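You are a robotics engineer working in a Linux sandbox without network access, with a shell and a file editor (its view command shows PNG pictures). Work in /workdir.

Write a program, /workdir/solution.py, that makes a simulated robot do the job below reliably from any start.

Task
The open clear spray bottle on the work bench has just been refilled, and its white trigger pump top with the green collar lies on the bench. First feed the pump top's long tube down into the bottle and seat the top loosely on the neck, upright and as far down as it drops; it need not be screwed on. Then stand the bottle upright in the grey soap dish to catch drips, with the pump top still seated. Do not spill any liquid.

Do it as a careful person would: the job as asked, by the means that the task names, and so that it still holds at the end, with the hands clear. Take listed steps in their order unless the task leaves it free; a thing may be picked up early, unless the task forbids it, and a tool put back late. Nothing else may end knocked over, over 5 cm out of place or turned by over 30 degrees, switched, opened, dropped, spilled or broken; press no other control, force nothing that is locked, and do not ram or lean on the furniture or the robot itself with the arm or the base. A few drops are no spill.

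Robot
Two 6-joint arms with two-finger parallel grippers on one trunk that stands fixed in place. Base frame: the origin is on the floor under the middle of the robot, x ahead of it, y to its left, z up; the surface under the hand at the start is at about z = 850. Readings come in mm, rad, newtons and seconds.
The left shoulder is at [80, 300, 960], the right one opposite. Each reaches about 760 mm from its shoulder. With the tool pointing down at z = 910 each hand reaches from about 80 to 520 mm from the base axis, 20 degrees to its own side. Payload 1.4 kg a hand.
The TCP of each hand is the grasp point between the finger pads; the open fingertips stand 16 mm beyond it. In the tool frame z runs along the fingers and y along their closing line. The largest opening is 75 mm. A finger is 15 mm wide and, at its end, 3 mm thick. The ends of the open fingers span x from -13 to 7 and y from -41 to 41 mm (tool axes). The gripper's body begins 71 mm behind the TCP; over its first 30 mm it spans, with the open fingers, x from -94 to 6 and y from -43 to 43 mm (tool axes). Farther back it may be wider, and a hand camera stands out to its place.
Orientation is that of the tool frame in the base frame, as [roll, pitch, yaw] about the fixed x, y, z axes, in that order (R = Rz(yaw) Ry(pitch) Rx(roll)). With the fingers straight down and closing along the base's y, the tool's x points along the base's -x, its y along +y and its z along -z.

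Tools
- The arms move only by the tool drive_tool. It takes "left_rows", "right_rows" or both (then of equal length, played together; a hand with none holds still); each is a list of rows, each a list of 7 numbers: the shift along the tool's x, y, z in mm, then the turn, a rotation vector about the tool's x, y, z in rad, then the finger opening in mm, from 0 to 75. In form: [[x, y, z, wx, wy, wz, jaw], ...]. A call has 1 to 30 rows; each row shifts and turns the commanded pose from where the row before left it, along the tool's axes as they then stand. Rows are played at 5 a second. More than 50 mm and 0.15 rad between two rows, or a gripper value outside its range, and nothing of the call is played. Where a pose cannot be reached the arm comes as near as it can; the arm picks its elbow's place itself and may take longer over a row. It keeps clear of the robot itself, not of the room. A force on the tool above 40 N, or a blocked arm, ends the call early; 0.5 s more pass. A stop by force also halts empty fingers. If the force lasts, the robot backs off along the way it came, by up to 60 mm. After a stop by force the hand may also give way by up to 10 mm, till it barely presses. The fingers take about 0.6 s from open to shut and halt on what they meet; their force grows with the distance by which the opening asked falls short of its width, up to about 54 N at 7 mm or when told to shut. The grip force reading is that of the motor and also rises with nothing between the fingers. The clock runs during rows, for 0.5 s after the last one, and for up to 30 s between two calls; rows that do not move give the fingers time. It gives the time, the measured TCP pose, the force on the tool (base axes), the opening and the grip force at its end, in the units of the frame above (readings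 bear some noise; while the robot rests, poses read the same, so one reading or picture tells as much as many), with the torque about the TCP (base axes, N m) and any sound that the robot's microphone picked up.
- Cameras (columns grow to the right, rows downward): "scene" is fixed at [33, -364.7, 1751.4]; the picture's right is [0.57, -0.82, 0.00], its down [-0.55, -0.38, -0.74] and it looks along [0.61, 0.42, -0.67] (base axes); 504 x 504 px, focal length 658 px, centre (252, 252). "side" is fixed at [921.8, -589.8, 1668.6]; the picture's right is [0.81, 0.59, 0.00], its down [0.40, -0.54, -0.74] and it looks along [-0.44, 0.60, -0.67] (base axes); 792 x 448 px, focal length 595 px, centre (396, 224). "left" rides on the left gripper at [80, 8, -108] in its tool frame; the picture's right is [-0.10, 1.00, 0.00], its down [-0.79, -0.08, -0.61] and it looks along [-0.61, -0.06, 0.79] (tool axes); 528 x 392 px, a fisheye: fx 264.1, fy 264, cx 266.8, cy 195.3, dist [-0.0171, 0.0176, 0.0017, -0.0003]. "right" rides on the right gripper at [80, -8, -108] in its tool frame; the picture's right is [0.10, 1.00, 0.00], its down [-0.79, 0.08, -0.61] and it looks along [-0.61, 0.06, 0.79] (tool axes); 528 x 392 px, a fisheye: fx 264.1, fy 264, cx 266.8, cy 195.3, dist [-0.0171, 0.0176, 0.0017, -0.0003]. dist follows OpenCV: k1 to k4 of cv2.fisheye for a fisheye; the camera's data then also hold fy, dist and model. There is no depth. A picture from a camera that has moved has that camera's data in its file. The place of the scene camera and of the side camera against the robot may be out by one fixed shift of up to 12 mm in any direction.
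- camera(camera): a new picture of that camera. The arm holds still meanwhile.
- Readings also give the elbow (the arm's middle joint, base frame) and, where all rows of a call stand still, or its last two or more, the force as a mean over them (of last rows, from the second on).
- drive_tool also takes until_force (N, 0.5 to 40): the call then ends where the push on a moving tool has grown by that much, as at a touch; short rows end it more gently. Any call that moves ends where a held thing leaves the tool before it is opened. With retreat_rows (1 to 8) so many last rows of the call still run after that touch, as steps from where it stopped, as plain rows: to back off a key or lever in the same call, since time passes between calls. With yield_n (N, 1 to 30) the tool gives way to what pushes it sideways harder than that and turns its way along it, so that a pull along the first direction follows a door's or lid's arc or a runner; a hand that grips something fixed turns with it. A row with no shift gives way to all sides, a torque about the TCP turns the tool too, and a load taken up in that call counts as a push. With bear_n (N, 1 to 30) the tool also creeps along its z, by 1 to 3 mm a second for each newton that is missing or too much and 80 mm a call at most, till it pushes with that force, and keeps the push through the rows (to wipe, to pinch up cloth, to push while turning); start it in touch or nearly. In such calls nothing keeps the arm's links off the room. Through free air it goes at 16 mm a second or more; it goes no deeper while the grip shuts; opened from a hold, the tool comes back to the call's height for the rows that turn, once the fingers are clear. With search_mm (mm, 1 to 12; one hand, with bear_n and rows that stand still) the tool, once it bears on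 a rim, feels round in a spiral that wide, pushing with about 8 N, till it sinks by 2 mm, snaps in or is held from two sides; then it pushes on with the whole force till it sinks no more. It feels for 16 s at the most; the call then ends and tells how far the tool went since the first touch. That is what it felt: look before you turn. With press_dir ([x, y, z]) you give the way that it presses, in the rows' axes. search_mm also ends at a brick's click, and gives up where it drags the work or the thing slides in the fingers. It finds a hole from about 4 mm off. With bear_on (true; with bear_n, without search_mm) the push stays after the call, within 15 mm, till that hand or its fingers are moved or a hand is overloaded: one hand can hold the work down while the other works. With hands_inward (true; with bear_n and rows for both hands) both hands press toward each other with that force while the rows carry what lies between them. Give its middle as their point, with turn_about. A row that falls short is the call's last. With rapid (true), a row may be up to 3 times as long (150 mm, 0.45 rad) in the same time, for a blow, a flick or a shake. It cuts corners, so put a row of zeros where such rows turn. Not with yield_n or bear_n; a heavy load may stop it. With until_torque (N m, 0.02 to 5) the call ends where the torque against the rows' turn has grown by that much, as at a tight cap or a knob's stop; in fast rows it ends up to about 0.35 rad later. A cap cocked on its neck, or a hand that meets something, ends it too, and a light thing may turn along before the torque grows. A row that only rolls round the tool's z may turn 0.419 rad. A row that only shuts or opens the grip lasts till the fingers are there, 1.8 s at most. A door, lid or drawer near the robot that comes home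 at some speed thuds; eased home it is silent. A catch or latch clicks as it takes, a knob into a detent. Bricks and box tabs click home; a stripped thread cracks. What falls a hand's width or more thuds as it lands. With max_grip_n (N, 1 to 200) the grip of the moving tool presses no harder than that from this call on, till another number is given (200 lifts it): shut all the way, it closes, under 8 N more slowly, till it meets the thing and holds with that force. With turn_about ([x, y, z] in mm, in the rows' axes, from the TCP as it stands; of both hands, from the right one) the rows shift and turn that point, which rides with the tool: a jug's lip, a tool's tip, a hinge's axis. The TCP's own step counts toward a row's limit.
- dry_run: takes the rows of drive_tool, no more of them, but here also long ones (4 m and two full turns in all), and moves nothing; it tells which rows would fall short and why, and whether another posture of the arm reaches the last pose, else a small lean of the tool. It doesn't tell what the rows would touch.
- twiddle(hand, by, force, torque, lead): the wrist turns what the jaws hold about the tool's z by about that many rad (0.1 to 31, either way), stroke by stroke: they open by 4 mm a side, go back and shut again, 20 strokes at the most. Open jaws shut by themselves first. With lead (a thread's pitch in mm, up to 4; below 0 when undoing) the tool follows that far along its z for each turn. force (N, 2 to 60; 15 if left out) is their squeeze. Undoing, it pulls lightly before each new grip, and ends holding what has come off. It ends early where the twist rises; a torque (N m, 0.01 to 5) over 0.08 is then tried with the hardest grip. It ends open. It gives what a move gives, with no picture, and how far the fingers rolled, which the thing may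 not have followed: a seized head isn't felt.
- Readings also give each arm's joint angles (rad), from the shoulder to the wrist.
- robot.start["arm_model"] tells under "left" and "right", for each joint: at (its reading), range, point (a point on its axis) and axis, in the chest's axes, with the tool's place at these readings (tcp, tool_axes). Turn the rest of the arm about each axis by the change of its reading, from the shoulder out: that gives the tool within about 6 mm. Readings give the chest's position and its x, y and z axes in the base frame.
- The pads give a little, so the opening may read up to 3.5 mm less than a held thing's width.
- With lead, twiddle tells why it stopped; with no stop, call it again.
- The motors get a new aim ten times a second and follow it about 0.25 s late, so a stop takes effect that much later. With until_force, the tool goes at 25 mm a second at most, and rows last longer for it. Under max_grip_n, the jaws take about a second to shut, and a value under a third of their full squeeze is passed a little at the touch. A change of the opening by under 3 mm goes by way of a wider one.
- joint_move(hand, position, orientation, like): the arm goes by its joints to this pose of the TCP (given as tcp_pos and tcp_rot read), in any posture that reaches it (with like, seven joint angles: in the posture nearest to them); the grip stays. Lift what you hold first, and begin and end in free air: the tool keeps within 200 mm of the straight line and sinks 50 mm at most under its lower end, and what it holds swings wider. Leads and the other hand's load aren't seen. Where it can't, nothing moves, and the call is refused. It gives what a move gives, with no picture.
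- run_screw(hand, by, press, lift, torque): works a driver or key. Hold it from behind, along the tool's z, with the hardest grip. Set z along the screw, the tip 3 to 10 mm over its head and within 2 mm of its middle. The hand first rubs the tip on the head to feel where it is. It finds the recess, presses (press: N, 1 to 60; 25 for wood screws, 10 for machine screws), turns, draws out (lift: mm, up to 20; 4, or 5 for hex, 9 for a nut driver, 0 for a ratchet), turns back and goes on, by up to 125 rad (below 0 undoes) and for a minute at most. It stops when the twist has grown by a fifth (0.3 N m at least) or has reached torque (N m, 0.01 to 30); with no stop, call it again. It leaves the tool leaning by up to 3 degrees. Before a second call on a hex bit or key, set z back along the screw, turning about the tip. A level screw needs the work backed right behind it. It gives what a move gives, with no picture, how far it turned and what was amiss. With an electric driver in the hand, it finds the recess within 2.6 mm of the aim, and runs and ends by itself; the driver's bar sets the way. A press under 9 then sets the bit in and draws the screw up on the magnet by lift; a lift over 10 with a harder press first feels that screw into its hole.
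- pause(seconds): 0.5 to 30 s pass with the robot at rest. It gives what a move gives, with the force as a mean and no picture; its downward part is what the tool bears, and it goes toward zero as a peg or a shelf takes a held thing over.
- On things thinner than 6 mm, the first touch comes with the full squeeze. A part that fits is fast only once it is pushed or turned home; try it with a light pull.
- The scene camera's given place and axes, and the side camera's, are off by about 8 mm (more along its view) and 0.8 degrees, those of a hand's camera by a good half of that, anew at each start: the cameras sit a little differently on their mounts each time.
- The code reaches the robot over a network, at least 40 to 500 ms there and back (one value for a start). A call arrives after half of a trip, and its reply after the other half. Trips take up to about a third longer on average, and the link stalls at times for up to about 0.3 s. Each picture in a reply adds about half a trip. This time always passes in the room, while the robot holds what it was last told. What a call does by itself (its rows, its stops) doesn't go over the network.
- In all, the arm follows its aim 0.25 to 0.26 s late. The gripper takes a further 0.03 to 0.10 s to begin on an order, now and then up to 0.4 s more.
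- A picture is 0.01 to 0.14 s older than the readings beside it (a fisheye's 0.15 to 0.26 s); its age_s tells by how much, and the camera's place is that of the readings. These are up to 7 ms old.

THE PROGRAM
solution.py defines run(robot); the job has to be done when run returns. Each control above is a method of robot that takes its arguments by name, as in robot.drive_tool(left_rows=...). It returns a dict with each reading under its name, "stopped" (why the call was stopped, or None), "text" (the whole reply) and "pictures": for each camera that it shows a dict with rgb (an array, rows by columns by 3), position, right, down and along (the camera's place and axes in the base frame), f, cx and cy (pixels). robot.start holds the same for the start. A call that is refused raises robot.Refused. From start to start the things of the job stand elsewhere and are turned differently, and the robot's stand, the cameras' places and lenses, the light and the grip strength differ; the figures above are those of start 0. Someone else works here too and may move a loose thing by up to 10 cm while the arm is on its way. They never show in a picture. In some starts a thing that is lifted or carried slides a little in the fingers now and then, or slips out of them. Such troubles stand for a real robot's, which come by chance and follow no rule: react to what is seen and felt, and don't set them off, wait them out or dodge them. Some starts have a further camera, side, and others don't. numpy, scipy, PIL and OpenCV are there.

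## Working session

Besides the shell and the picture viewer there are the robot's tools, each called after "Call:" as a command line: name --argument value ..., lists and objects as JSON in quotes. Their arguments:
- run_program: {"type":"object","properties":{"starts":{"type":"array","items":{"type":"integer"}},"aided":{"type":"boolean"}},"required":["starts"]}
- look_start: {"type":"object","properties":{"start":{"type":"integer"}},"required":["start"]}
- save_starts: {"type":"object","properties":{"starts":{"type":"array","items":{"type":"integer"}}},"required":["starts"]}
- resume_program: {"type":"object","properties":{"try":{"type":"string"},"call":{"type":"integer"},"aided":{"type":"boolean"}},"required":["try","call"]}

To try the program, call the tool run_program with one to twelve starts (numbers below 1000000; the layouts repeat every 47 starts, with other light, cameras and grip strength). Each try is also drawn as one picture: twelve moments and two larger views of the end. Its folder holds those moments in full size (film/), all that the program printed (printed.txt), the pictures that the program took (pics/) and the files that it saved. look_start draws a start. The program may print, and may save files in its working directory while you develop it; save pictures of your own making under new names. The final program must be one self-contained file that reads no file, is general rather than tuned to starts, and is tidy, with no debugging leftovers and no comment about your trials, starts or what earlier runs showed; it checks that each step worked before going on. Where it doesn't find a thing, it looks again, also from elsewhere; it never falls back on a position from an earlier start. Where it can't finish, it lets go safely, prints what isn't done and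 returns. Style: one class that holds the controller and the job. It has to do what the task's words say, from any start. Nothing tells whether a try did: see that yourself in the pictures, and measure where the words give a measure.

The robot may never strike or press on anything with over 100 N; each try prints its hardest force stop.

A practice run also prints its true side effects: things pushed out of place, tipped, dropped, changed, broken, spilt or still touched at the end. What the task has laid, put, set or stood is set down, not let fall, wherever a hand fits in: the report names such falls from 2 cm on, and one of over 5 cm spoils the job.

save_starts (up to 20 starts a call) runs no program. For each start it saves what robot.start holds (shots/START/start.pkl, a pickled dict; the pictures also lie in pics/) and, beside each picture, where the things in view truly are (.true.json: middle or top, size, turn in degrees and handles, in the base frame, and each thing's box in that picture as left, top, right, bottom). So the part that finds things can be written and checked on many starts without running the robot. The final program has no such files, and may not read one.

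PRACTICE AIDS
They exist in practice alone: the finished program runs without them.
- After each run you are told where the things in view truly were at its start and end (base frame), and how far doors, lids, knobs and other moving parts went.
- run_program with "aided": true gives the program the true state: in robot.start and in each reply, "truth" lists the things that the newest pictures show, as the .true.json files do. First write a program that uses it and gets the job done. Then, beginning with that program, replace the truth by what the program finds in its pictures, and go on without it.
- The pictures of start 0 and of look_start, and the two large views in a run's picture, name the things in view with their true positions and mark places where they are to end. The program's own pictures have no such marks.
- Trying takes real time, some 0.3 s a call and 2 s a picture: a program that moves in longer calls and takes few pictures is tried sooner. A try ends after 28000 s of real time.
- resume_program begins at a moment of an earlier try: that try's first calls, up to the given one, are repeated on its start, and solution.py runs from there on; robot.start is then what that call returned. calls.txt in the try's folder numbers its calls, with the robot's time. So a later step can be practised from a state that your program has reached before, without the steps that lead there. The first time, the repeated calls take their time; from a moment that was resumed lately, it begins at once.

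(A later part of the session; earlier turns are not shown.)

```bash
cd /workdir/dev/parts; cat 40_plan*
```

```text
    # ---------------------------------------------------------------- planning

    def tube_depth(self):
        """How far the tube is down the bottle; negative if it is not in the neck."""
        top = inv(self.where["bottle"]) @ self.where["top"]
        depth = RIM - self.placed(top, TUBE_TIP * UP)[2]
        return depth if norm(self.placed(top, (TUBE_TIP + depth) * UP) - RIM * UP) < 20 else -1

    def top_is_seated(self):
        return self.tube_depth() > FULL_DEPTH - 7 and self.tilt_of(self.where["top"]) < 9

    def cargo(self, thing):
        """What moves when a thing is carried."""
        return ["bottle", "top"] if thing == "bottle" and self.tube_depth() > 0 else [thing]

    def effort(self, hand, poses, obstacles, opening):
        """A cost for each pose that grows as reach or room runs out; infinite without either."""
        slack, cost = self.slack(hand, poses), np.full(poses.shape[:-2], np.inf)
        reached = slack > (0 if hand == self.holder else 0.06)
        room, height = self.clearance(hand, poses[reached], obstacles, opening)
        cost[reached] = np.where((room > 3) & (height > 0), 2 * np.maximum(25 - room, 0), np.inf)
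        return cost + 100 * np.maximum(0.3 - slack, 0)

    def grips(self, hand, thing, pose):
        """The tool poses, in a thing's frame, at which a hand can take it, and their costs."""
        if thing == "top":
            spin, pitch, flip, depth = self.combinations(
                (0, 12, -12, 24, -24, 82, -82, 90, -90, 98, -98), (0, 8, -8, 16), (0, 180), (10, 0, -3))
            grips = self.backed(self.aimed(np.zeros(3), spin, pitch, flip), -depth)
            costs = np.minimum(abs(spin), 40) + abs(pitch) / 2 + flip / 10 + 2 * (10 - depth)
            costs[(abs(spin) > 45) & (depth > 0)] = np.inf
        else:
            heading, pitch = self.combinations(range(0, 360, 6), (0, 10, -10, 20))
            grips, costs = self.backed(self.aimed(WAIST * UP, heading, pitch), -6), abs(pitch - 5) / 2
            if "top" in self.cargo(thing):
                head = self.balls("top", pose @ inv(self.where[thing]) @ self.where["top"])[:6]
                for opening in (WIDTH[thing], OPEN):
                    costs += self.effort(hand, pose @ grips, head, opening) / 2
        tools = pose @ grips
        tools = np.array([tools, self.raised(tools, 30), self.backed(tools, STANDOFF)])
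        costs += self.effort(hand, tools, self.obstacles(self.cargo(thing)), OPENING[thing]).mean(0)
        return grips[costs < np.inf], costs[costs < np.inf]

    def ways(self, thing, courses, start=None):
        """For each course, a series of poses of a thing: the cost and the best hand and grip."""
        obstacles = self.obstacles(self.cargo(thing))
        tables, choices = [np.full((len(courses), 1), np.inf)], [(None, None)]
        for hand in [self.holder] if self.held and start is None else SIDE:
            if self.held and start is None:
                grips, costs = inv(self.holds[thing])[None], 0
            else:
                grips, costs = self.grips(hand, thing, self.where[thing] if start is None else start)
            tools = courses[:, None] @ grips[:, None]
            tools = np.concatenate([tools, self.backed(tools[:, :, -1:], STANDOFF)], 2)
            tables.append(costs + self.effort(hand, tools, obstacles, OPENING[thing]).mean(2))
            choices += [(hand, grip) for grip in grips]
        table = np.hstack(tables)
        return table.min(1), [choices[index] for index in table.argmin(1)]

    @staticmethod
    def cheapest(thing, costs, choices, goals):
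        """The plan with the least cost; None if there is no possible one."""
        if np.isfinite(costs).any():
            return Plan(thing, *choices[costs.argmin()], goals[costs.argmin()])
        return None

    def feeding(self, heading, away, lean, depth):
        """Poses of the top with its tube so deep in the neck. At first it leans toward the arm."""
        lean = lean * np.interp(depth, (25, 80, 140, 190), (1, 0.6, 0.3, 0))
        axes = self.turned("z", away) @ self.turned("y", -lean) @ self.turned("z", heading - away)
        along = np.add(depth, TUBE_TIP - 12)
        bend = np.interp(along, *np.transpose(RINGS["tube"])[[0, 4]])
        through = self.shifted(axes, self.placed(self.where["bottle"], (RIM - 12) * UP))
        return through @ self.shifted(np.eye(4), -np.stack([bend, 0 * bend, along], -1))

    def plan_feeding(self):
        """How to put the top on the bottle; the goal is a heading, a direction and a lean."""
        bearings = [self.bearing(hand, self.where["bottle"]) for hand in SIDE]
        styles = self.combinations(range(0, 360, 8), bearings, (0, 5, 9, 13))
        costs, choices = self.ways("top", self.feeding(*styles[..., None], [-HOVER, 80, 140, 210]))
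        return self.cheapest("top", costs + styles[2] / 2, choices, styles.T)

    def unhandiness(self, thing, poses):
        """A cost for resting poses of a thing that are far from either arm or close to others."""
        balls = self.balls(thing, poses)
        room = self.gaps(balls, self.obstacles(self.cargo(thing))).min(-1)
        reach = np.max([norm((poses[..., :3, 3] - self.arm_root(hand))[..., :2], axis=-1)
                        for hand in SIDE], axis=0)
        unsafe = (room < 15) | (balls[..., 0].min(-1) < self.bench_edge + 45)
        return np.maximum(reach - 540, 0) / 2 + np.maximum(70 - room, 0) + 1000 * unsafe

    def free_spots(self, thing):
        """The handiest poses in which a thing can rest on the bench, and their costs."""
        if thing == "bottle":
            rests = self.turned("z", np.arange(0, 360, 15))
        else:
            heading, roll, drop = self.combinations((75, -75, 30, -30), (0, 90, -90), (0, 12))
            rests = self.raised(self.aimed(np.zeros(3), heading, -11 * (roll == 0), roll),
                                np.where(roll == 0, 53, 18) + drop)
        places = self.combinations(np.arange(max(self.bench_edge + 70, 470), self.bench_edge + 330, 30),
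                                   range(-300, 301, 30), [BENCH]).T
        poses = self.shifted(rests, places[:, None]).reshape(-1, 4, 4)
        costs = (self.unhandiness(thing, poses) + (poses[:, 2, 3] - BENCH) / 4
                 + norm((poses - self.where[thing])[:, :2, 3], axis=1) / 10)
        best = costs.argsort()[:min(200, (costs < 1000).sum())]
        return poses[best], costs[best]

    def landings(self, poses):
        return self.raised(poses[:, None], [40, 0])

    def dish_goals(self):
        return self.raised(self.where["dish"], DISH_FLOOR) @ self.turned("z", [0, 180])

    def plan_into_dish(self):
        goals = self.dish_goals()
        return self.cheapest("bottle", *self.ways("bottle", self.landings(goals)), goals)

    def plan_shifting(self, thing):
        """How to put a thing on a handier spot; for the bottle, one on its way to the dish."""
        spots, unhandy = self.free_spots(thing)
        costs, choices = self.ways(thing, self.landings(spots))
        if thing == "bottle":
            onward = [self.ways(thing, self.landings(spots), goal)[0] for goal in self.dish_goals()]
            costs += np.min(onward, axis=0, initial=200)
        return self.cheapest(thing, costs + unhandy, choices, spots)

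    def plan_next(self):
        """What to pick up next. Things are shifted only where the job's next step needs it."""
        if self.top_is_seated():
            return self.plan_into_dish() or self.plan_shifting("bottle")
        gain = (self.unhandiness("bottle", self.where["bottle"])
                - self.free_spots("bottle")[1].min(initial=1000))
        first, second = ("bottle", "top") if gain > 20 else ("top", "bottle")
        return self.plan_feeding() or self.plan_shifting(first) or self.plan_shifting(second)
```

```bash
cd /workdir/dev/parts; cat 45_job* 49_run*
```

```text
    # ----------------------------------------------------------- looking round

    def tour(self, looks):
        """Both hands go through these looks and take a picture at each."""
        views = []
        for look in looks:
            goals = {hand: self.joints_for(hand, self.mirrored_look(hand, look)) for hand in SIDE}
            self.drive({hand: self.commands(hand, self.arc(hand, self.read_joints(hand), goal, 47))
                        for hand, goal in goals.items()})
            views += self.look_with_both()
        return views

    def look_with_both(self):
        return [self.look(hand) for hand in SIDE]

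    def park(self, hand):
        self.jaw[hand] = OPEN
        self.travel(hand, self.mirrored_look(hand, SURVEY_LOOKS[-1]))

    def watch(self, hand, target, elevation, distance, heading=None, coming=np.zeros((0, 4, 4))):
        """Aim a camera at a pose from about there, clear of the other hand's coming poses."""
        if heading is None:
            heading = self.bearing(hand, target) - 15 * SIDE[hand]
        turn, rise, farther, nod = self.combinations(
            range(-80, 81, 10), (0, -8, 8, 16), (1, 1.15, 1.35, 1.6), (0, 8, -8))
        sight = self.aimed(target[:3, 3], heading + turn, elevation + rise)
        eyes = self.backed(sight, distance * farther)[:, :3, 3]
        poses = self.eye_pose(hand, eyes, heading + turn, elevation + rise + nod + 20)
        other_arm = self.arm_balls(OTHER[hand], np.array([self.pose(OTHER[hand]), *coming]))
        costs = self.effort(hand, poses, np.vstack([self.obstacles(), *other_arm]) + [0, 0, 0, 20], OPEN)
        costs += abs(turn) / 3 + abs(rise) + 50 * farther + abs(nod)
        beam = np.insert(np.linspace(self.backed(sight, 90)[:, :3, 3], eyes, 10), 3, 20, axis=-1)
        costs += 40 * (self.gaps(beam, np.vstack([self.obstacles(), other_arm[-1]])).min(0) < 0)
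        if costs.min() == np.inf:
            raise RuntimeError(f"the {hand} camera has no place to look from")
        self.travel(hand, poses[costs.argmin()])

    def prepare(self):
        """Raise the hands, calibrate them and find the bench's edge."""
        self.drive({hand: self.line(pose, self.shifted(pose, (-40, 0, 100)), 40, 0.1)
                    for hand, pose in self.command.items()}, rest=0)
        views = self.tour(CALIBRATION_LOOKS + SURVEY_LOOKS)
        if self.calibrate(views) < 100:
            views = self.tour(FURTHER_LOOKS) + views
            self.calibrate(views)
        self.find_bench_edge(views)

    def locate_top(self, views):
        """Find the top on the bench, or else on the bottle."""
        found = self.search("top", views, (self.bench_edge, -650, BENCH + 15), (900, 550, BENCH + 80))
        if not any(match > CLEAR_MATCH for _, match in found):
            seat = self.where["bottle"] @ self.frame(SEATED * UP)
            for hand in SIDE:
                self.watch(hand, seat, 8, 290)
            close = self.look_with_both()
            heading, height = self.combinations(range(0, 360, 45), (0, 16))
            for guess in self.raised(seat @ self.turned("z", heading), height):
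                pose, match = self.fit("cap", close, guess, (4, 4, 6, 4, 4, 20))
                found.append((pose, match + 0.1))
        return self.note("top", found)

    def survey(self):
        """Find the bottle, the dish, the top and the clutter, if need be from further places."""
        views = []
        for looks in (SURVEY_LOOKS, FURTHER_LOOKS):
            for hand in SIDE:
                self.park(hand)
            views += self.tour(looks)
            if self.locate("bottle", views) and self.locate("dish", views) and self.locate_top(views):
                return self.map_clutter(views)
        raise RuntimeError("the bottle, the dish and the top are not all to be seen")

    def relocate(self, hand, thing):
        """Find a thing anew with one camera, while the other hand is busy."""
        views, middle = [], self.raised(self.where[thing], 90 * (thing == "bottle"))
        for turn, elevation in ((-25, 30), (0, 42), (25, 30)):
            self.watch(hand, middle, elevation, 420, self.bearing(hand, middle) + turn)
            views.append(self.look(hand))
        if not self.locate(thing, views):
            raise RuntimeError(f"the {thing} is not to be seen")

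    # ----------------------------------------------------------------- the job

    def opening_for(self, thing, hold):
        """Held from its side, the top leaves room for a finger only close to the collar."""
        return 43.0 if thing == "top" and abs(hold[1, 0]) > 0.7 else OPENING[thing]

    def pick(self, plan):
        """Close in on a thing, checking that it stays where it is, and grip it."""
        thing, hand, grip, _ = plan
        standoff = self.backed(self.where[thing] @ grip, STANDOFF)
        middle = self.raised(self.where[thing], 110 * (thing == "bottle"))
        self.watch(OTHER[hand], middle, 30, 380, coming=[standoff, self.where[thing] @ grip])
        self.jaw[hand] = self.opening_for(thing, inv(grip))
        self.travel(hand, standoff)
        self.way_out = {hand: [standoff]}
        for distance in (35, 0, 0):
            self.confirm(thing, self.look_with_both())
            self.settle(hand, self.backed(self.where[thing] @ grip, distance), 1.5, step=12)
        if self.apart(self.pose(hand), self.where[thing] @ grip)[0] > 6:
            raise RuntimeError(f"the fingers do not get round the {thing}")
        self.set_jaw(hand, 0)
        self.way_out, self.holder, self.held = {}, hand, thing
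        self.holds = {part: inv(self.pose(hand)) @ self.where[part] for part in self.cargo(thing)}
        if abs(self.gap(hand) - WIDTH[thing]) > 6:
            self.release()
            raise RuntimeError(f"the fingers did not close on the {thing}")

    def release(self):
        """Open the holding hand and draw it back."""
        hand, opening = self.holder, self.opening_for(self.held, self.holds[self.held])
        self.bear(hand, 0)
        self.way_out, self.holder, self.held, self.holds = {}, None, None, {}
        self.set_jaw(hand, opening)
        self.slide(hand, self.backed(self.pose(hand), STANDOFF), step=14)

    def lift(self, height):
        """Take the held thing's weight and raise it until its origin is so high over the bench."""
        hand, missing = self.holder, BENCH + height - self.where[self.held][2, 3]
        self.bear(hand, sum(WEIGHT[thing] for thing in self.holds))
        if missing > 0:
            self.settle(hand, self.raised(self.pose(hand), missing), 4, step=12)

    def holding(self, pose):
        """The tool pose that gives the held thing this pose."""
        return pose @ inv(self.holds[self.held])

    def lower(self, goal):
        """Set the held thing down and check that it came down all the way."""
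        hand = self.holder
        self.settle(hand, self.holding(self.raised(goal, 16)), step=10)
        self.way_out = {hand: [self.raised(self.pose(hand), 10)]}
        self.slide(hand, self.holding(self.raised(goal, -5)), step=5)
        if self.where[self.held][2, 3] > goal[2, 3] + 8:
            raise RuntimeError(f"the {self.held} does not come down")

    def collar_offset(self):
        """The level shift from the collar to the neck. Each camera tells the part across its sight."""
        across, offsets = [], []
        for view in self.look_with_both():
            shape = "bottle" if view["hand"] == self.holder else "neck"
            bottle, bottle_match = self.fit(shape, [view], self.where["bottle"], (2, 2, 2, 0.1, 0.1, 2))
            top, top_match = self.fit("collar", [view], self.where["top"], (2, 2, 2, 0.5, 0.5, 2))
            shift = self.placed(bottle, RIM * UP) - self.placed(top, COLLAR_EDGE * UP)
            side = np.cross(UP, top[:3, 3] - view["pose"][:3, 3])
            across.append(side / norm(side))
            offsets.append(shift @ across[-1] * (min(bottle_match, top_match) > 0.2))
        return np.linalg.lstsq(across, offsets, rcond=0.2)[0].clip(-4, 4)

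    def seat_collar(self, seated):
        """Centre the collar over the neck and lower it; where it catches on the rim, try again."""
        hand = self.holder
        for _ in range(6):
            self.settle(hand, self.holding(self.raised(seated, 22)), 1, step=5)
            for _ in range(4):
                offset = self.collar_offset()
                seated[:2, 3] = self.where["top"][:2, 3] + offset[:2]
                if norm(offset) < 0.8:
                    break
                self.settle(hand, self.holding(self.raised(seated, 21)), 0.6, step=3)
            self.slide(hand, self.holding(self.raised(seated, -6)), step=3)
            if self.top_is_seated():
                return

    def feed_tube(self, style):
        """Lead the tube down through the neck while the other hand watches, and seat the top."""
        hand, watcher = self.holder, OTHER[self.holder]
        mouth = self.raised(self.where["bottle"], RIM)

        def tool_at(depth):
            return self.holding(self.feeding(*style, depth))

        def advance_to(depth):
            depths = np.append(np.arange(max(self.tube_depth(), -HOVER) + 12, depth - 3, 12), depth)
            self.way_out = {hand: tool_at(np.linspace(depths[0] - 12, -HOVER, 15))}
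            self.slide(hand, *tool_at(depths))
            if self.apart(self.pose(hand), tool_at(depth))[0] > 12:
                raise RuntimeError("the tube does not go down")
            self.settle(hand, tool_at(depth))

        if self.tube_depth() < 150:
            self.park(watcher)
            self.travel(hand, tool_at(-HOVER))
            self.watch(watcher, mouth, 14, 340, coming=tool_at([80, FULL_DEPTH, -HOVER]))
            for depth in (-15, -8, 25, 90, 180):
                views = self.look_with_both()
                self.confirm("bottle", [view for view in views if view["hand"] == watcher])
                self.check_hold(views)
                if depth < 0:
                    self.settle(hand, tool_at(depth), 1.2)
                else:
                    advance_to(depth)
        heading = self.heading_of(self.pose(hand)[:3, 2]) - 80 * SIDE[watcher]
        self.watch(watcher, mouth, -12, 220, heading, tool_at([FULL_DEPTH]))
        self.check_hold(self.look_with_both())
        self.seat_collar(self.feeding(*style, FULL_DEPTH))

    def place_top(self):
        """Put the held top on the bottle, or lay it down handier if this grip does not allow that."""
        self.lift(110)
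        self.check_hold(self.look_with_both())
        plan = self.plan_feeding()
        if plan:
            self.feed_tube(plan.goal)
            self.release()
        else:
            self.put_aside()

    def low_way(self, goal):
        """Poses that bring the held bottle over a goal, just high enough to pass what is there."""
        start = self.where["bottle"]
        way = np.array([start] + self.line(start, goal, 16, 0.06))
        way = self.raised(way[:, None], BENCH + CARRY_HEIGHTS - way[:, None, 2, 3])
        room, _ = self.clearance(self.holder, self.holding(self.raised(way, -15)), self.obstacles())
        if not (room > 0).any(1).all():
            raise RuntimeError("the bottle has no clear way")
        return way[np.arange(len(way)), ndimage.maximum_filter1d((room > 0).argmax(1), 5)]

    def carry_bottle(self, way):
        self.lift(way[0, 2, 3] - BENCH)
        self.slide(self.holder, *self.holding(way))

    def place_bottle(self):
        """Stand the held bottle in the dish, or on a handier spot if it is not ready for that."""
        plan = self.top_is_seated() and self.plan_into_dish()
        if not plan:
            return self.put_aside()
        hand, watcher, way = self.holder, OTHER[self.holder], self.low_way(plan.goal)
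        in_dish = inv(self.where["dish"]) @ plan.goal
        self.watch(watcher, self.raised(plan.goal, 60), 32, 360, coming=self.holding(way))
        self.confirm("dish", [self.look(watcher)])
        self.carry_bottle(way)
        views = self.look_with_both()
        self.confirm("dish", views)
        self.check_hold(views)
        self.settle(hand, self.holding(self.raised(self.where["dish"] @ in_dish, 28)))
        self.lower(self.where["dish"] @ in_dish)
        return self.release()

    def put_aside(self):
        """Set the held thing down on a free spot of the bench."""
        plan = self.plan_shifting(self.held)
        if not plan:
            raise RuntimeError(f"there is no free spot for the {self.held}")
        self.park(OTHER[self.holder])
        if self.held == "bottle":
            self.carry_bottle(self.low_way(plan.goal))
        else:
            self.lift(RIM - TUBE_TIP + HOVER if self.tube_depth() > 0 else 110)
            self.travel(self.holder, self.holding(self.raised(plan.goal, 50)))
        self.lower(plan.goal)
        self.release()

    def bottle_is_in_dish(self):
        bottle = inv(self.where["dish"]) @ self.where["bottle"]
        return (norm(bottle[:2, 3]) < 18 and bottle[2, 3] < DISH_FLOOR + 8
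                and self.tilt_of(bottle) < 4)

    def advance(self):
        """Move one thing. Returns True if a survey shows that nothing is left to do."""
        if self.held:
            self.relocate(OTHER[self.holder], "bottle" if self.held == "top" else "dish")
        else:
            self.survey()
            if self.top_is_seated() and self.bottle_is_in_dish():
                return True
            plan = self.plan_next()
            if not plan:
                raise RuntimeError("neither hand can take what is needed next")
            self.pick(plan)
        if self.held == "top":
            self.place_top()
        else:
            self.place_bottle()
        return False

    def recover(self, give_up_hold):
        """After a failed step, back out; free the hand if it is empty or is to give up its hold."""
        if self.held and (self.gap(self.holder) < 15
                          or self.held == "top" and self.tube_depth() > 175):
            self.release()
        way_out, self.way_out = self.way_out, {}
        for hand, poses in way_out.items():
            self.slide(hand, *poses)
        if self.held and give_up_hold:
            self.put_aside()

    def attempt(self, step, *arguments):
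        """A step's result, or None after telling why it failed."""
        try:
            return step(*arguments)
        except (RuntimeError, self.robot.Refused) as trouble:
            print(f"{step.__name__}: {trouble}")
            return None

    def run(self):
        self.prepare()
        done, failures = False, 0
        for rounds_left in reversed(range(14)):
            done = self.attempt(self.advance)
            if done:
                break
            failures = failures + 1 if done is None else 0
            if failures:
                self.attempt(self.recover, failures >= 2 or not rounds_left)
        for hand in SIDE:
            if hand != self.holder:
                self.attempt(self.park, hand)
        if not done:
            print("Not done: the bottle is not seen standing in the dish with its top seated.")


def run(robot):
    SprayBottleJob(robot).run()
```

```bash
cd /workdir/dev; cat devwrap.py lib.py mock.py e5.py
```

```text
import pickle as _pickle, traceback as _tb
np.set_printoptions(suppress=True, linewidth=200, precision=1)
class Proxy:
    def __init__(s, r):
        s._r = r; s.start = r.start; s.Refused = r.Refused; s.log = []; s.t = {}; s.f = open('dbg.txt', 'w'); s._up('start', {}, r.start)
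    def _up(s, n, k, o):
        s.fresh = {a['name']: a for a in o.get('truth') or []}; s.t.update(s.fresh)
        s.log.append((n, k, {**o, 'pictures': None, 'truth': {n: a for n, a in s.fresh.items() if 'spray' in n or n in ('trigger', 'soap dish')}}))
    def note(s, *a): print(len(s.log) - 1, *a, file=s.f, flush=True)
    def __getattr__(s, n):
        def f(**k):
            o = getattr(s._r, n)(**k); s._up(n, k, o)
            ex = [l for l in o['text'].split('\n') if not l.startswith(('left_', 'right_', 'chest', 'clock', 'right joints', 'left joints', 'taken'))]
            if ex or o.get('stopped'): s.note('   !!', o.get('stopped'), ex)
            return o
        return f
    def true(s, thing):
        J = SprayBottleJob; t = s.fresh
        n = {'bottle': 'spray bottle', 'neck': 'spray bottle', 'dish': 'soap dish'}.get(thing)
        if n:
            a = s.t.get(n)
            return a and J.frame(a['centre'][:2] + [a['foot_top_z'][0]], (0, 0, np.radians(a['yaw'])))
        if not all(k in t for k in ('spray nozzle', 'trigger', 'spray head')): return None
        x = np.array(t['spray nozzle']['axis']); y = np.array(t['trigger']['axis'])
        loc = np.array([[0, 0, 0], [40.6, 0, 120.3], [29.9, 0, 112.2], [47.6, 0, 120.3]])
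        w = np.array([t['spray head']['centre'], t['spray nozzle']['pivot'], t['trigger']['pivot'], t['spray nozzle']['centre']])
        R = Rotation.align_vectors(np.vstack([w - w.mean(0), 100 * x, 100 * y]), np.vstack([loc - loc.mean(0), [100, 0, 0], [0, 100, 0]]))[0]
        return J.frame(w.mean(0) + R.apply([0, 0, 79.5] - loc.mean(0)), R.as_rotvec())
class Dev(SprayBottleJob):
    def __init__(s, r): super().__init__(r); s.fits = []; s.views = {}; s.ctx = []
    def look(s, hand):
        v = super().look(hand); v['i'] = len(s.robot.log) - 1; v['true'] = {t: s.robot.true(t) for t in ('bottle', 'dish', 'top')}; s.views[v['i']] = {**v, 'rgb': cv2.imencode('.png', v['rgb'])[1]}; return v
    def e(s, thing, T=None, G=None):
        T = s.where.get(thing) if T is None else T; G = s.robot.true(thing) if G is None else G
        if T is None or G is None: return '?'
        r = np.degrees(s.turn_of(inv(G) @ T)) if thing in ('top', 'cap', 'collar') else [(s.heading_of(T[:3, 0]) - s.heading_of(G[:3, 0]) + 90) % 180 - 90]
        return 'err ' + ' '.join('%.1f' % x for x in (T - G)[:3, 3]) + ' / ' + ' '.join('%.0f' % x for x in r)
    def fit(s, shape, views, start, spread):
        T, q = super().fit(shape, views, start, spread); s.fits.append((s.ctx[-1], shape, [v['i'] for v in views], start, spread, T, q)); return T, q
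    def rel(s):
        b, t, d = (s.robot.true(k) for k in ('bottle', 'top', 'dish'))
        if b is None: return ''
        return 'TRUE bottle %s tilt %s' % (b[:3, 3], s.robot.t['spray bottle']['tilt']) + ('' if t is None else ' top-b %s tilt %.0f' % ((t - b)[:3, 3], s.tilt_of(t))) + (' in dish %s %.0f' % ((inv(d) @ b)[:3, 3], s.heading_of((inv(d) @ b)[:3, 0])) if d is not None and s.apart(d, b)[0] < 90 else '')
def _wrap(name, show):
    base = getattr(SprayBottleJob, name)
    def f(s, *a, **k):
        s.ctx.append(name); n = len(s.fits); o = 'FAILED'
        try: o = base(s, *a, **k); return o
        finally:
            s.ctx.pop()
            try: t = show(s, o, *a)
            except Exception as e: t = repr(e)
            if t is not None: s.robot.note(name + ('!FAILED' if isinstance(o, str) else ''), t, *(['q', *['%.2f' % f[-1] for f in s.fits[n:][:14]]] if name in _Q else []))
    f.__name__ = name; setattr(Dev, name, f)
_Q = ('locate', 'locate_top', 'confirm', 'check_hold', 'collar_offset')
_h = lambda s: '%s %s' % (s.holds[s.held][:3, 3], np.degrees(s.turn_of(s.turned('y', 90) @ s.holds[s.held]))) if s.held else ''
for _n, _s in dict(
    calibrate=lambda s, o, v: (o, {h: np.degrees(s.joint_error[h]) for h in SIDE}), map_clutter=lambda s, o, v: (s.bench_edge, len(s.clutter)),
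    locate=lambda s, o, t, v: f'{t} {o} {s.where[t][:3, 3]} {s.e(t)}', locate_top=lambda s, o, v: f'{o} {s.where["top"][:3, 3]} {s.e("top")} depth {s.tube_depth():.1f}',
    confirm=lambda s, o, t, v: f'{t} {s.e(t)} moved {s.apart(s.fits[-1][3], s.fits[-1 if isinstance(o, str) else -2][5])[0]:.1f}', check_hold=lambda s, o, v: f'{_h(s)} {s.e(s.held)}',
    collar_offset=lambda s, o: f'{o} {s.rel()}', pick=lambda s, o, p: f'{p.thing} {p.hand} gap {s.gap(p.hand)} {_h(s)} {s.e(p.thing)}',
    release=lambda s, o: s.rel(), lower=lambda s, o, g: f'{s.where[s.held][2, 3] - g[2, 3]:.1f} {s.rel()}', seat_collar=lambda s, o, g: f'{s.tube_depth():.1f} {s.rel()}',
    plan_feeding=lambda s, o, *a: o and f'{o.hand} {o.goal}', lift=lambda s, o, h: f'{h} {s.e(s.held)}', carry_bottle=lambda s, o, w: f'{s.e("bottle")} {s.rel()}',
    settle=lambda s, o, h, g, *a: '%s %.1f' % ((s.pose(h) - g)[:3, 3], np.degrees(s.apart(s.pose(h), g)[1])) if s.apart(s.pose(h), g)[0] > (a[0] if a else 2) else None,
    advance=lambda s, o: f'{o} t={s.reading["clock"]}', recover=lambda s, o, g: g).items(): _wrap(_n, _s)
def run(robot):
    r = Proxy(robot); j = Dev(r)
    try: globals().get('experiment', Dev.run)(j)
    except Exception: r.note(_tb.format_exc()); raise
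    finally:
        _pickle.dump(dict(log=r.log, fits=j.fits, views=j.views,
                          state={k: getattr(j, k) for k in ('joint_error', 'base_error', 'mount_error', 'unblocked', 'where', 'clutter', 'bench_edge')}), open('dev.pkl', 'wb'))
from common import *
import types
def build(*pats):
    src=''.join(open(f).read() for p in pats for f in sorted(glob.glob('/workdir/dev/parts/'+p+'*')))
    m=types.ModuleType('sol'); open('/tmp/sol_build.py','w').write(src); exec(compile(src,'/tmp/sol_build.py','exec'),m.__dict__); return m
class Fake:
    def __init__(s,start): s.start=start
    class Refused(Exception): pass
def replay(S,name,ncal=18):
    """job object calibrated from the log, and all hand views with truth and tool poses"""
    L=runlog(name); f=Fake(L[0][2]); j=S.SprayBottleJob(f); V=[]; t={a['name']:a for a in L[0][2].get('truth') or []}
    for i,(n,k,o) in enumerate(L):
        if 'right_tcp_pos' in o: j.reading=o
        fresh={a['name']:a for a in o.get('truth') or []}; t={**t,**fresh}
        if n=='camera' and k['camera'] in('left','right'):
            f.camera=lambda camera,o=o:o
            v=j.look(k['camera']); v.update(i=i,t=t,fresh=fresh,reading=j.reading); V.append(v)
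    c=f'/tmp/cal_{name}.pkl'
    if not os.path.exists(c):
        j.calibrate(V[:ncal]); pickle.dump((j.joint_error,j.base_error,j.mount_error,j.unblocked,[v['pose'] for v in V[:ncal]]),open(c,'wb'))
    j.joint_error,j.base_error,j.mount_error,j.unblocked,P=pickle.load(open(c,'rb'))
    for n,v in enumerate(V):
        v['pose']=P[n] if n<len(P) else j.camera_pose(v); j.reading=v['reading']; v['tools']={h:j.pose(h) for h in('left','right')}
    return j,V
def tpose(t,name):
    a=t[name]; T=np.eye(4); T[:3,:3]=Rot.from_euler('z',a['yaw'],True).as_matrix(); T[:3,3]=a['centre'][:2]+[a['foot_top_z'][0]]; return T
def ttop(t):
    p,R=toppose(t); T=np.eye(4); T[:3,:3]=R; T[:3,3]=p+R@[4,0,-3.5]; return T
def rect(v,T,ax,ar,br,s,grid=10,off=(0,0,0)):
    return rectify(v,T[:3,3]+T[:3,:3]@off,T[:3,ax[0]],T[:3,ax[1]],ar,br,s,v['pose'][:3,:3],v['pose'][:3,3],grid)
def draw(j,v,items,s=1):
    im=cv2.resize(v['rgb'],None,fx=s,fy=s,interpolation=cv2.INTER_CUBIC)
    for parts,T in items:
        if T is None: continue
        for p in parts:
            for u in j.outline(p,v,T)[1]: cv2.circle(im,tuple(np.int32((u+.5)*s)),0 if s<2 else 1,(255,0,0),-1)
    return np.ascontiguousarray(im[::-1,::-1])
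def err(j,T,G,sym=False):
    if T is None: return None
    d=T[:3,3]-G[:3,3]; r=np.degrees(j.turn_of(np.linalg.inv(G)@T))
    if sym: r=np.array([0,0,(j.heading_of(T[:3,0])-j.heading_of(G[:3,0])+90)%180-90])
    return ' '.join('%5.1f'%x for x in np.r_[d,r[2:] if sym else r])
def tr(t): return {'bottle':tpose(t,'spray bottle'),'dish':tpose(t,'soap dish'),'top':ttop(t)}
class Run:
    def __init__(s,S,name):
        s.dir=sorted(glob.glob(f'/workdir/runs/*{name}'))[-1]; s.__dict__.update(pickle.load(open(s.dir+'/dev.pkl','rb')))
        s.j=S.SprayBottleJob(Fake(s.log[0][2])); s.j.__dict__.update(s.state)
    def view(s,i):
        v=dict(s.views[i]); v['rgb']=cv2.imdecode(v['rgb'],1); return v
    def show(s,i,half=None,z=1,centre=None,tint=False):
        v=s.view(i); F={}
        for f in s.fits:
            if i in f[2] and (f[1] not in F or f[-1]>F[f[1]][-1]): F[f[1]]=f
        if tint: m=s.j.maps(v); v['rgb']=np.dstack([np.uint8(np.clip(80+m['tint']*1200,0,255)*(.4+.6*m['free']))]*3)
        SH=s.j.fit.__globals__['SHAPES']
        im=draw(s.j,v,[(SH[k],f[5]) for k,f in F.items()],z)
        if half:
            u=(np.array([527,391])-s.j.project(v,centre if centre is not None else list(F.values())[-1][5][:3,3]))*z
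            im=cv2.getRectSubPix(im,(int(2*half*z),int(2*half*z)),tuple(map(float,u)))
        return label(im,i)
from lib import *
import sys,time
S=build('1','2','3','4'); S.FRICTION*=0; S.STIFFNESS*=1e6
def layout(s):
    t={}
    for k in starts():
        if k%47==s:
            for c in ('left','right','side','scene'):
                try: t.update(truth(k,c))
                except FileNotFoundError: pass
            break
    J=S.SprayBottleJob; W={'bottle':tpose(t,'spray bottle'),'dish':tpose(t,'soap dish')}
    c=t['spray head']['centre']
    W['top']=ttop(t) if s==27 else J.shifted(J.turned('z',-91)@J.turned('y',79),[c[0]-1,c[1]-78,902.7])
    edge=[v['centre'][0]-211 for n,v in t.items() if 'drawer' in n][0]
    cl=[np.r_[v['centre'],60 if 'jug' in n else 35] for n,v in t.items() if any(w in n for w in('jug','sponge','funnel','vial','bar of'))]
    return load(k),W,edge,np.array(cl)
class Rob:
    class Refused(Exception): pass
    def __init__(s,st): s.start=st; s.o=dict(st); s.o['text']=''; s.o['stopped']=None; s.rows=0; s.calls=0; s.room=99
    def drive_tool(s,**k):
        s.o=dict(s.o); s.calls+=1; j=s.job
        for n,rows in k.items():
            h=n[:-5]; T=j.read_pose(h); assert 0<len(rows)<=30
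            for r in rows:
                assert np.linalg.norm(r[:3])<=50 and np.linalg.norm(r[3:6])<=.15
                T=T@j.frame(r[:3],r[3:6])
            s.o[h+'_tcp_pos']=T[:3,3]; s.o[h+'_tcp_rot']=Rot.from_matrix(T[:3,:3]).as_euler('xyz'); s.o[h+'_finger_gap']=max(r[6],36)
        s.rows+=len(rows); return s.o
class M(S.SprayBottleJob):
    looks=0
    def look(s,h): s.looks+=1; return {'hand':h}
    def calibrate(s,v): return 999
    def find_bench_edge(s,v): s.bench_edge=s.edge; s.where=dict(s.W)
    def map_clutter(s,v): s.clutter=s.cl
    def locate(s,*a): return True
    def locate_top(s,v):
        if s.tube_depth()>0:
            for h in S.SIDE: s.watch(h,s.raised(s.where['bottle'],233),8,290)
        return True
    def confirm(s,*a): pass
    def check_hold(s,*a): pass
    def collar_offset(s): return np.zeros(3)
    def pick(s,p):
        T=s.where[p.thing]@p.grip; s.txt+=' %s:%s(%.0f,%.0f)'%(p.hand[0],p.thing,s.heading_of(p.grip[:3,2] if p.thing=='top' else T[:3,2]),s.tilt_of(p.grip)-90); super().pick(p)
    def feed_tube(s,st): s.txt+=' feed%s'%st.round().astype(int).tolist(); super().feed_tube(st); s.txt+=' ang%.0f'%(s.heading_of(s.pose('right')[:3,2])-s.heading_of(s.pose('left')[:3,2]))
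    def put_aside(s): th=s.held; super().put_aside(); s.txt+=' aside%s'%s.where[th][:2,3].round()
    def release(s):
        for th in s.holds: s.holds[th]=np.linalg.inv(s.pose(s.holder))@s.raised(s.where[th],5)
        super().release()
def go(s,mod=None):
    st,W,edge,cl=layout(s)
    if mod: mod(W,edge)
    r=Rob(st); j=M(r); r.job=j; j.W,j.edge,j.cl,j.txt=W,edge,cl,''; t=time.time(); j.run()
    print(s,'e%d'%edge,j.txt,'| rows',r.rows,'calls',r.calls,'pics',j.looks,'%.0fs'%(time.time()-t),flush=True)
if __name__=='__main__':
    import warnings; warnings.simplefilter('ignore')
    for s in [int(a) for a in sys.argv[1:]] or sorted({k%47 for k in starts()}): go(s)
def experiment(j):
    r=j.robot; j.prepare(); j.survey(); h='right'
    def rep(n):
        b=r.t['spray bottle']; T=j.pose(h)
        r.note(n,'t',j.reading['clock'],'gap',j.gap(h),j.reading[h+'_grip_force'],'tcp z %.1f'%(T[2,3]-850),'bz',b['centre'][2]-969,'tilt',b['tilt'],'in tool',j.placed(inv(T),b['centre']))
    j.travel(h,j.mirrored_look(h,SURVEY_LOOKS[1]))
    for z,pitch in ((180,0),(171,-10),(185,10),(177,-10)):
        B=r.true('bottle'); j.where['bottle']=B; G=j.backed(j.aimed(j.placed(B,z*UP),j.bearing(h,B),pitch),-6)
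        j.travel(h,j.backed(G,70)); j.settle(h,G); j.set_jaw(h,0); rep(('grip',z,pitch))
        try:
            j.bear(h,2.6); rep('bear')
            j.slide(h,j.raised(G,15),step=12); rep('lift')
            for k in range(3): j.drive({h:[]}); rep('rest')
            for d in (20,40,60,40,20,0): j.slide(h,j.shifted(G,(-d/2,d,15))); rep('move')
            j.slide(h,j.raised(G,-5),step=5); rep('down')
        except RuntimeError as e: r.note(e)
        j.bear(h,0); rep('bear0'); j.set_jaw(h,75); rep('open'); j.slide(h,j.backed(j.pose(h),70))
```

```bash
cd /workdir/runs; ls | tail -12; cat 009_start0/dbg.txt | cut -c1-200 | grep -v "stops so far" | tail -62
```

```text
006_start45
006_start7
006_start8
007_start41
007_start88
008_start0
008_start19
008_start41
008_start88
009_start0
009_start7
009_start88
42 locate_top True [ 511.4 -282.4  896.8] err 0.0 0.7 -1.3 / -0 0 -4 depth -1.0 q 0.82 0.82
42 map_clutter (np.float64(355.0), 153)
46 ('grip', 180, 0) t 66.9 gap 41.6 53.9 tcp z 181.0 bz 0.0 tilt 1 in tool [62.   1.3 -5.7]
47 bear t 69.3 gap 41.6 54.1 tcp z 182.9 bz 0.0 tilt 0 in tool [63.8  0.1 -6.1]
48 lift t 70.7 gap 41.6 53.7 tcp z 185.4 bz 2.0 tilt 1 in tool [64.4  0.6 -6.1]
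49 rest t 71.7 gap 41.6 54.4 tcp z 185.6 bz 2.0 tilt 1 in tool [64.6  0.6 -6.1]
50 rest t 72.7 gap 41.6 54.2 tcp z 185.8 bz 2.0 tilt 1 in tool [64.8  0.6 -6.1]
51 rest t 73.7 gap 41.6 53.7 tcp z 186.0 bz 3.0 tilt 1 in tool [64.   0.6 -6.2]
52 move t 75.6 gap 25.7 54.3 tcp z 223.1 bz 0.0 tilt 1 in tool [103.6  -1.9 -11.3]
53 move t 77.2 gap 25.7 54.2 tcp z 222.7 bz 1.0 tilt 3 in tool [102.1  -3.1 -11.4]
54 move t 79.0 gap 25.7 53.6 tcp z 221.7 bz 1.0 tilt 2 in tool [101.2  -4.  -11.1]
55 move t 80.6 gap 25.7 53.8 tcp z 220.7 bz 0.0 tilt 1 in tool [101.3   1.8 -12. ]
56 move t 82.4 gap 25.7 53.7 tcp z 220.3 bz 1.0 tilt 1 in tool [100.    3.5 -11.1]
57 move t 84.2 gap 25.7 54.0 tcp z 219.5 bz 1.0 tilt 1 in tool [ 99.    4.9 -11.1]
58 down t 87.8 gap 25.9 53.9 tcp z 220.2 bz 1.0 tilt 3 in tool [ 98.2   4.9 -20. ]
59 bear0 t 91.2 gap 25.9 54.4 tcp z 223.7 bz 1.0 tilt 3 in tool [101.4   2.7 -21.8]
60 open t 92.8 gap 74.5 0.1 tcp z 222.0 bz 0.0 tilt 0 in tool [101.8   4.  -15.8]
64 ('grip', 171, -10) t 100.2 gap 41.0 54.1 tcp z 170.7 bz 0.0 tilt 0 in tool [ 50.   -0.6 -14.5]
65 bear t 102.6 gap 41.0 53.9 tcp z 172.9 bz 0.0 tilt 0 in tool [ 52.1  -0.2 -15. ]
66 lift t 104.0 gap 41.0 53.6 tcp z 176.4 bz 3.0 tilt 1 in tool [ 52.5   0.7 -16.1]
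67 rest t 105.0 gap 41.0 54.1 tcp z 176.7 bz 3.0 tilt 1 in tool [ 52.8   0.7 -16.1]
68 rest t 106.0 gap 41.0 53.8 tcp z 176.9 bz 3.0 tilt 1 in tool [ 53.2   0.5 -15.2]
69 rest t 107.0 gap 41.0 54.0 tcp z 177.1 bz 4.0 tilt 1 in tool [ 52.4   0.5 -15. ]
70 move t 108.4 gap 41.0 53.8 tcp z 191.3 bz 18.0 tilt 0 in tool [ 52.4  -0.4 -15.3]
71 move t 110.4 gap 26.2 54.4 tcp z 223.2 bz 0.0 tilt 1 in tool [ 99.3  -1.9 -31.8]
72 move t 112.3 gap 26.5 54.3 tcp z 222.0 bz 0.0 tilt 1 in tool [ 98.3  -3.2 -31.1]
73 move t 113.9 gap 26.5 53.8 tcp z 220.5 bz 0.0 tilt 0 in tool [ 96.8   1.8 -31.2]
74 move t 115.7 gap 26.5 54.0 tcp z 219.3 bz 0.0 tilt 1 in tool [ 95.7   3.9 -31.3]
75 move t 117.5 gap 26.5 54.0 tcp z 218.1 bz 0.0 tilt 1 in tool [ 94.6   4.7 -30.6]
76 a move was stopped: stopped in row 16 (right hand): the arm was blocked; the commanded pose is now the measured one
77 bear0 t 123.2 gap 26.5 53.6 tcp z 223.9 bz 1.0 tilt 2 in tool [ 95.7   2.2 -40.7]
78 open t 124.8 gap 75.1 0.2 tcp z 222.8 bz 0.0 tilt 0 in tool [ 96.7   6.1 -37.9]
82 ('grip', 185, 10) t 133.4 gap 41.0 54.5 tcp z 181.7 bz 0.0 tilt 0 in tool [62.8 -0.5  5.2]
83 bear t 135.6 gap 41.0 53.8 tcp z 184.8 bz 1.0 tilt 0 in tool [64.9  1.7  5. ]
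84 lift t 136.9 gap 41.0 53.8 tcp z 199.0 bz 15.0 tilt 0 in tool [65.1  0.6  5. ]
85 rest t 137.9 gap 41.0 54.0 tcp z 198.9 bz 15.0 tilt 0 in tool [65.   0.6  4.9]
86 rest t 139.0 gap 41.0 53.7 tcp z 199.0 bz 16.0 tilt 0 in tool [64.1  0.6  4.7]
87 rest t 140.0 gap 41.0 54.2 tcp z 199.1 bz 16.0 tilt 0 in tool [64.2  0.5  4.7]
88 move t 141.4 gap 41.0 53.5 tcp z 188.3 bz 3.0 tilt 1 in tool [66.5  0.1  5.2]
89 move t 143.0 gap 25.7 53.7 tcp z 232.5 bz 0.0 tilt 1 in tool [113.3  -2.9   7.7]
90 move t 144.8 gap 25.7 53.9 tcp z 230.4 bz 1.0 tilt 2 in tool [110.4  -4.7   4.6]
91 move t 146.4 gap 25.7 54.8 tcp z 229.8 bz 0.0 tilt 1 in tool [111.    1.1   5. ]
92 move t 148.2 gap 25.4 53.6 tcp z 228.7 bz 0.0 tilt 2 in tool [110.2   4.3   3.7]
93 move t 150.2 gap 25.4 54.2 tcp z 227.7 bz 0.0 tilt 0 in tool [108.9   4.2   4.7]
94 down t 154.0 gap 25.4 54.0 tcp z 227.9 bz 0.0 tilt 1 in tool [108.7   5.1  -9.5]
95 bear0 t 157.2 gap 25.4 53.8 tcp z 230.9 bz 0.0 tilt 1 in tool [111.6   3.  -10.4]
96 open t 159.4 gap 74.5 0.0 tcp z 231.6 bz 0.0 tilt 0 in tool [112.3   2.9 -11.2]
101 ('grip', 177, -10) t 168.6 gap 41.3 54.1 tcp z 176.8 bz 0.0 tilt 0 in tool [ 55.9  -0.9 -16. ]
102 bear t 170.8 gap 41.3 54.0 tcp z 178.9 bz 0.0 tilt 0 in tool [ 58.    0.3 -16.5]
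103 lift t 172.2 gap 41.3 53.9 tcp z 180.4 bz 1.0 tilt 1 in tool [ 58.6  -0.2 -16.5]
104 rest t 173.2 gap 41.3 54.5 tcp z 180.6 bz 1.0 tilt 1 in tool [ 58.8  -0.2 -16.6]
105 rest t 174.2 gap 41.3 54.2 tcp z 180.8 bz 1.0 tilt 1 in tool [ 58.9  -0.2 -16.6]
106 rest t 175.2 gap 41.3 53.6 tcp z 181.0 bz 1.0 tilt 1 in tool [ 59.1  -0.3 -16.6]
107 move t 176.8 gap 41.3 53.7 tcp z 195.9 bz 17.0 tilt 1 in tool [ 57.9  -1.2 -16.8]
108 move t 178.2 gap 41.3 53.9 tcp z 190.1 bz 10.0 tilt 1 in tool [ 59.   -0.4 -17.2]
109 move t 179.6 gap 41.3 53.9 tcp z 195.3 bz 16.0 tilt 1 in tool [ 58.3  -2.5 -16.4]
110 move t 180.8 gap 41.3 54.2 tcp z 199.8 bz 21.0 tilt 1 in tool [ 57.6   2.5 -16.9]
111 move t 182.2 gap 41.3 54.0 tcp z 192.3 bz 14.0 tilt 0 in tool [ 57.3   1.5 -17. ]
112 move t 183.6 gap 41.3 53.7 tcp z 194.7 bz 17.0 tilt 0 in tool [ 56.7   1.8 -16.7]
113 down t 185.9 gap 41.3 53.9 tcp z 177.8 bz 0.0 tilt 1 in tool [ 56.8   1.9 -16.3]
114 bear0 t 187.5 gap 41.3 53.9 tcp z 177.3 bz 0.0 tilt 1 in tool [ 56.4   2.1 -15.9]
115 open t 189.3 gap 75.1 0.0 tcp z 177.2 bz 0.0 tilt 0 in tool [ 56.5   1.8 -14.9]
```

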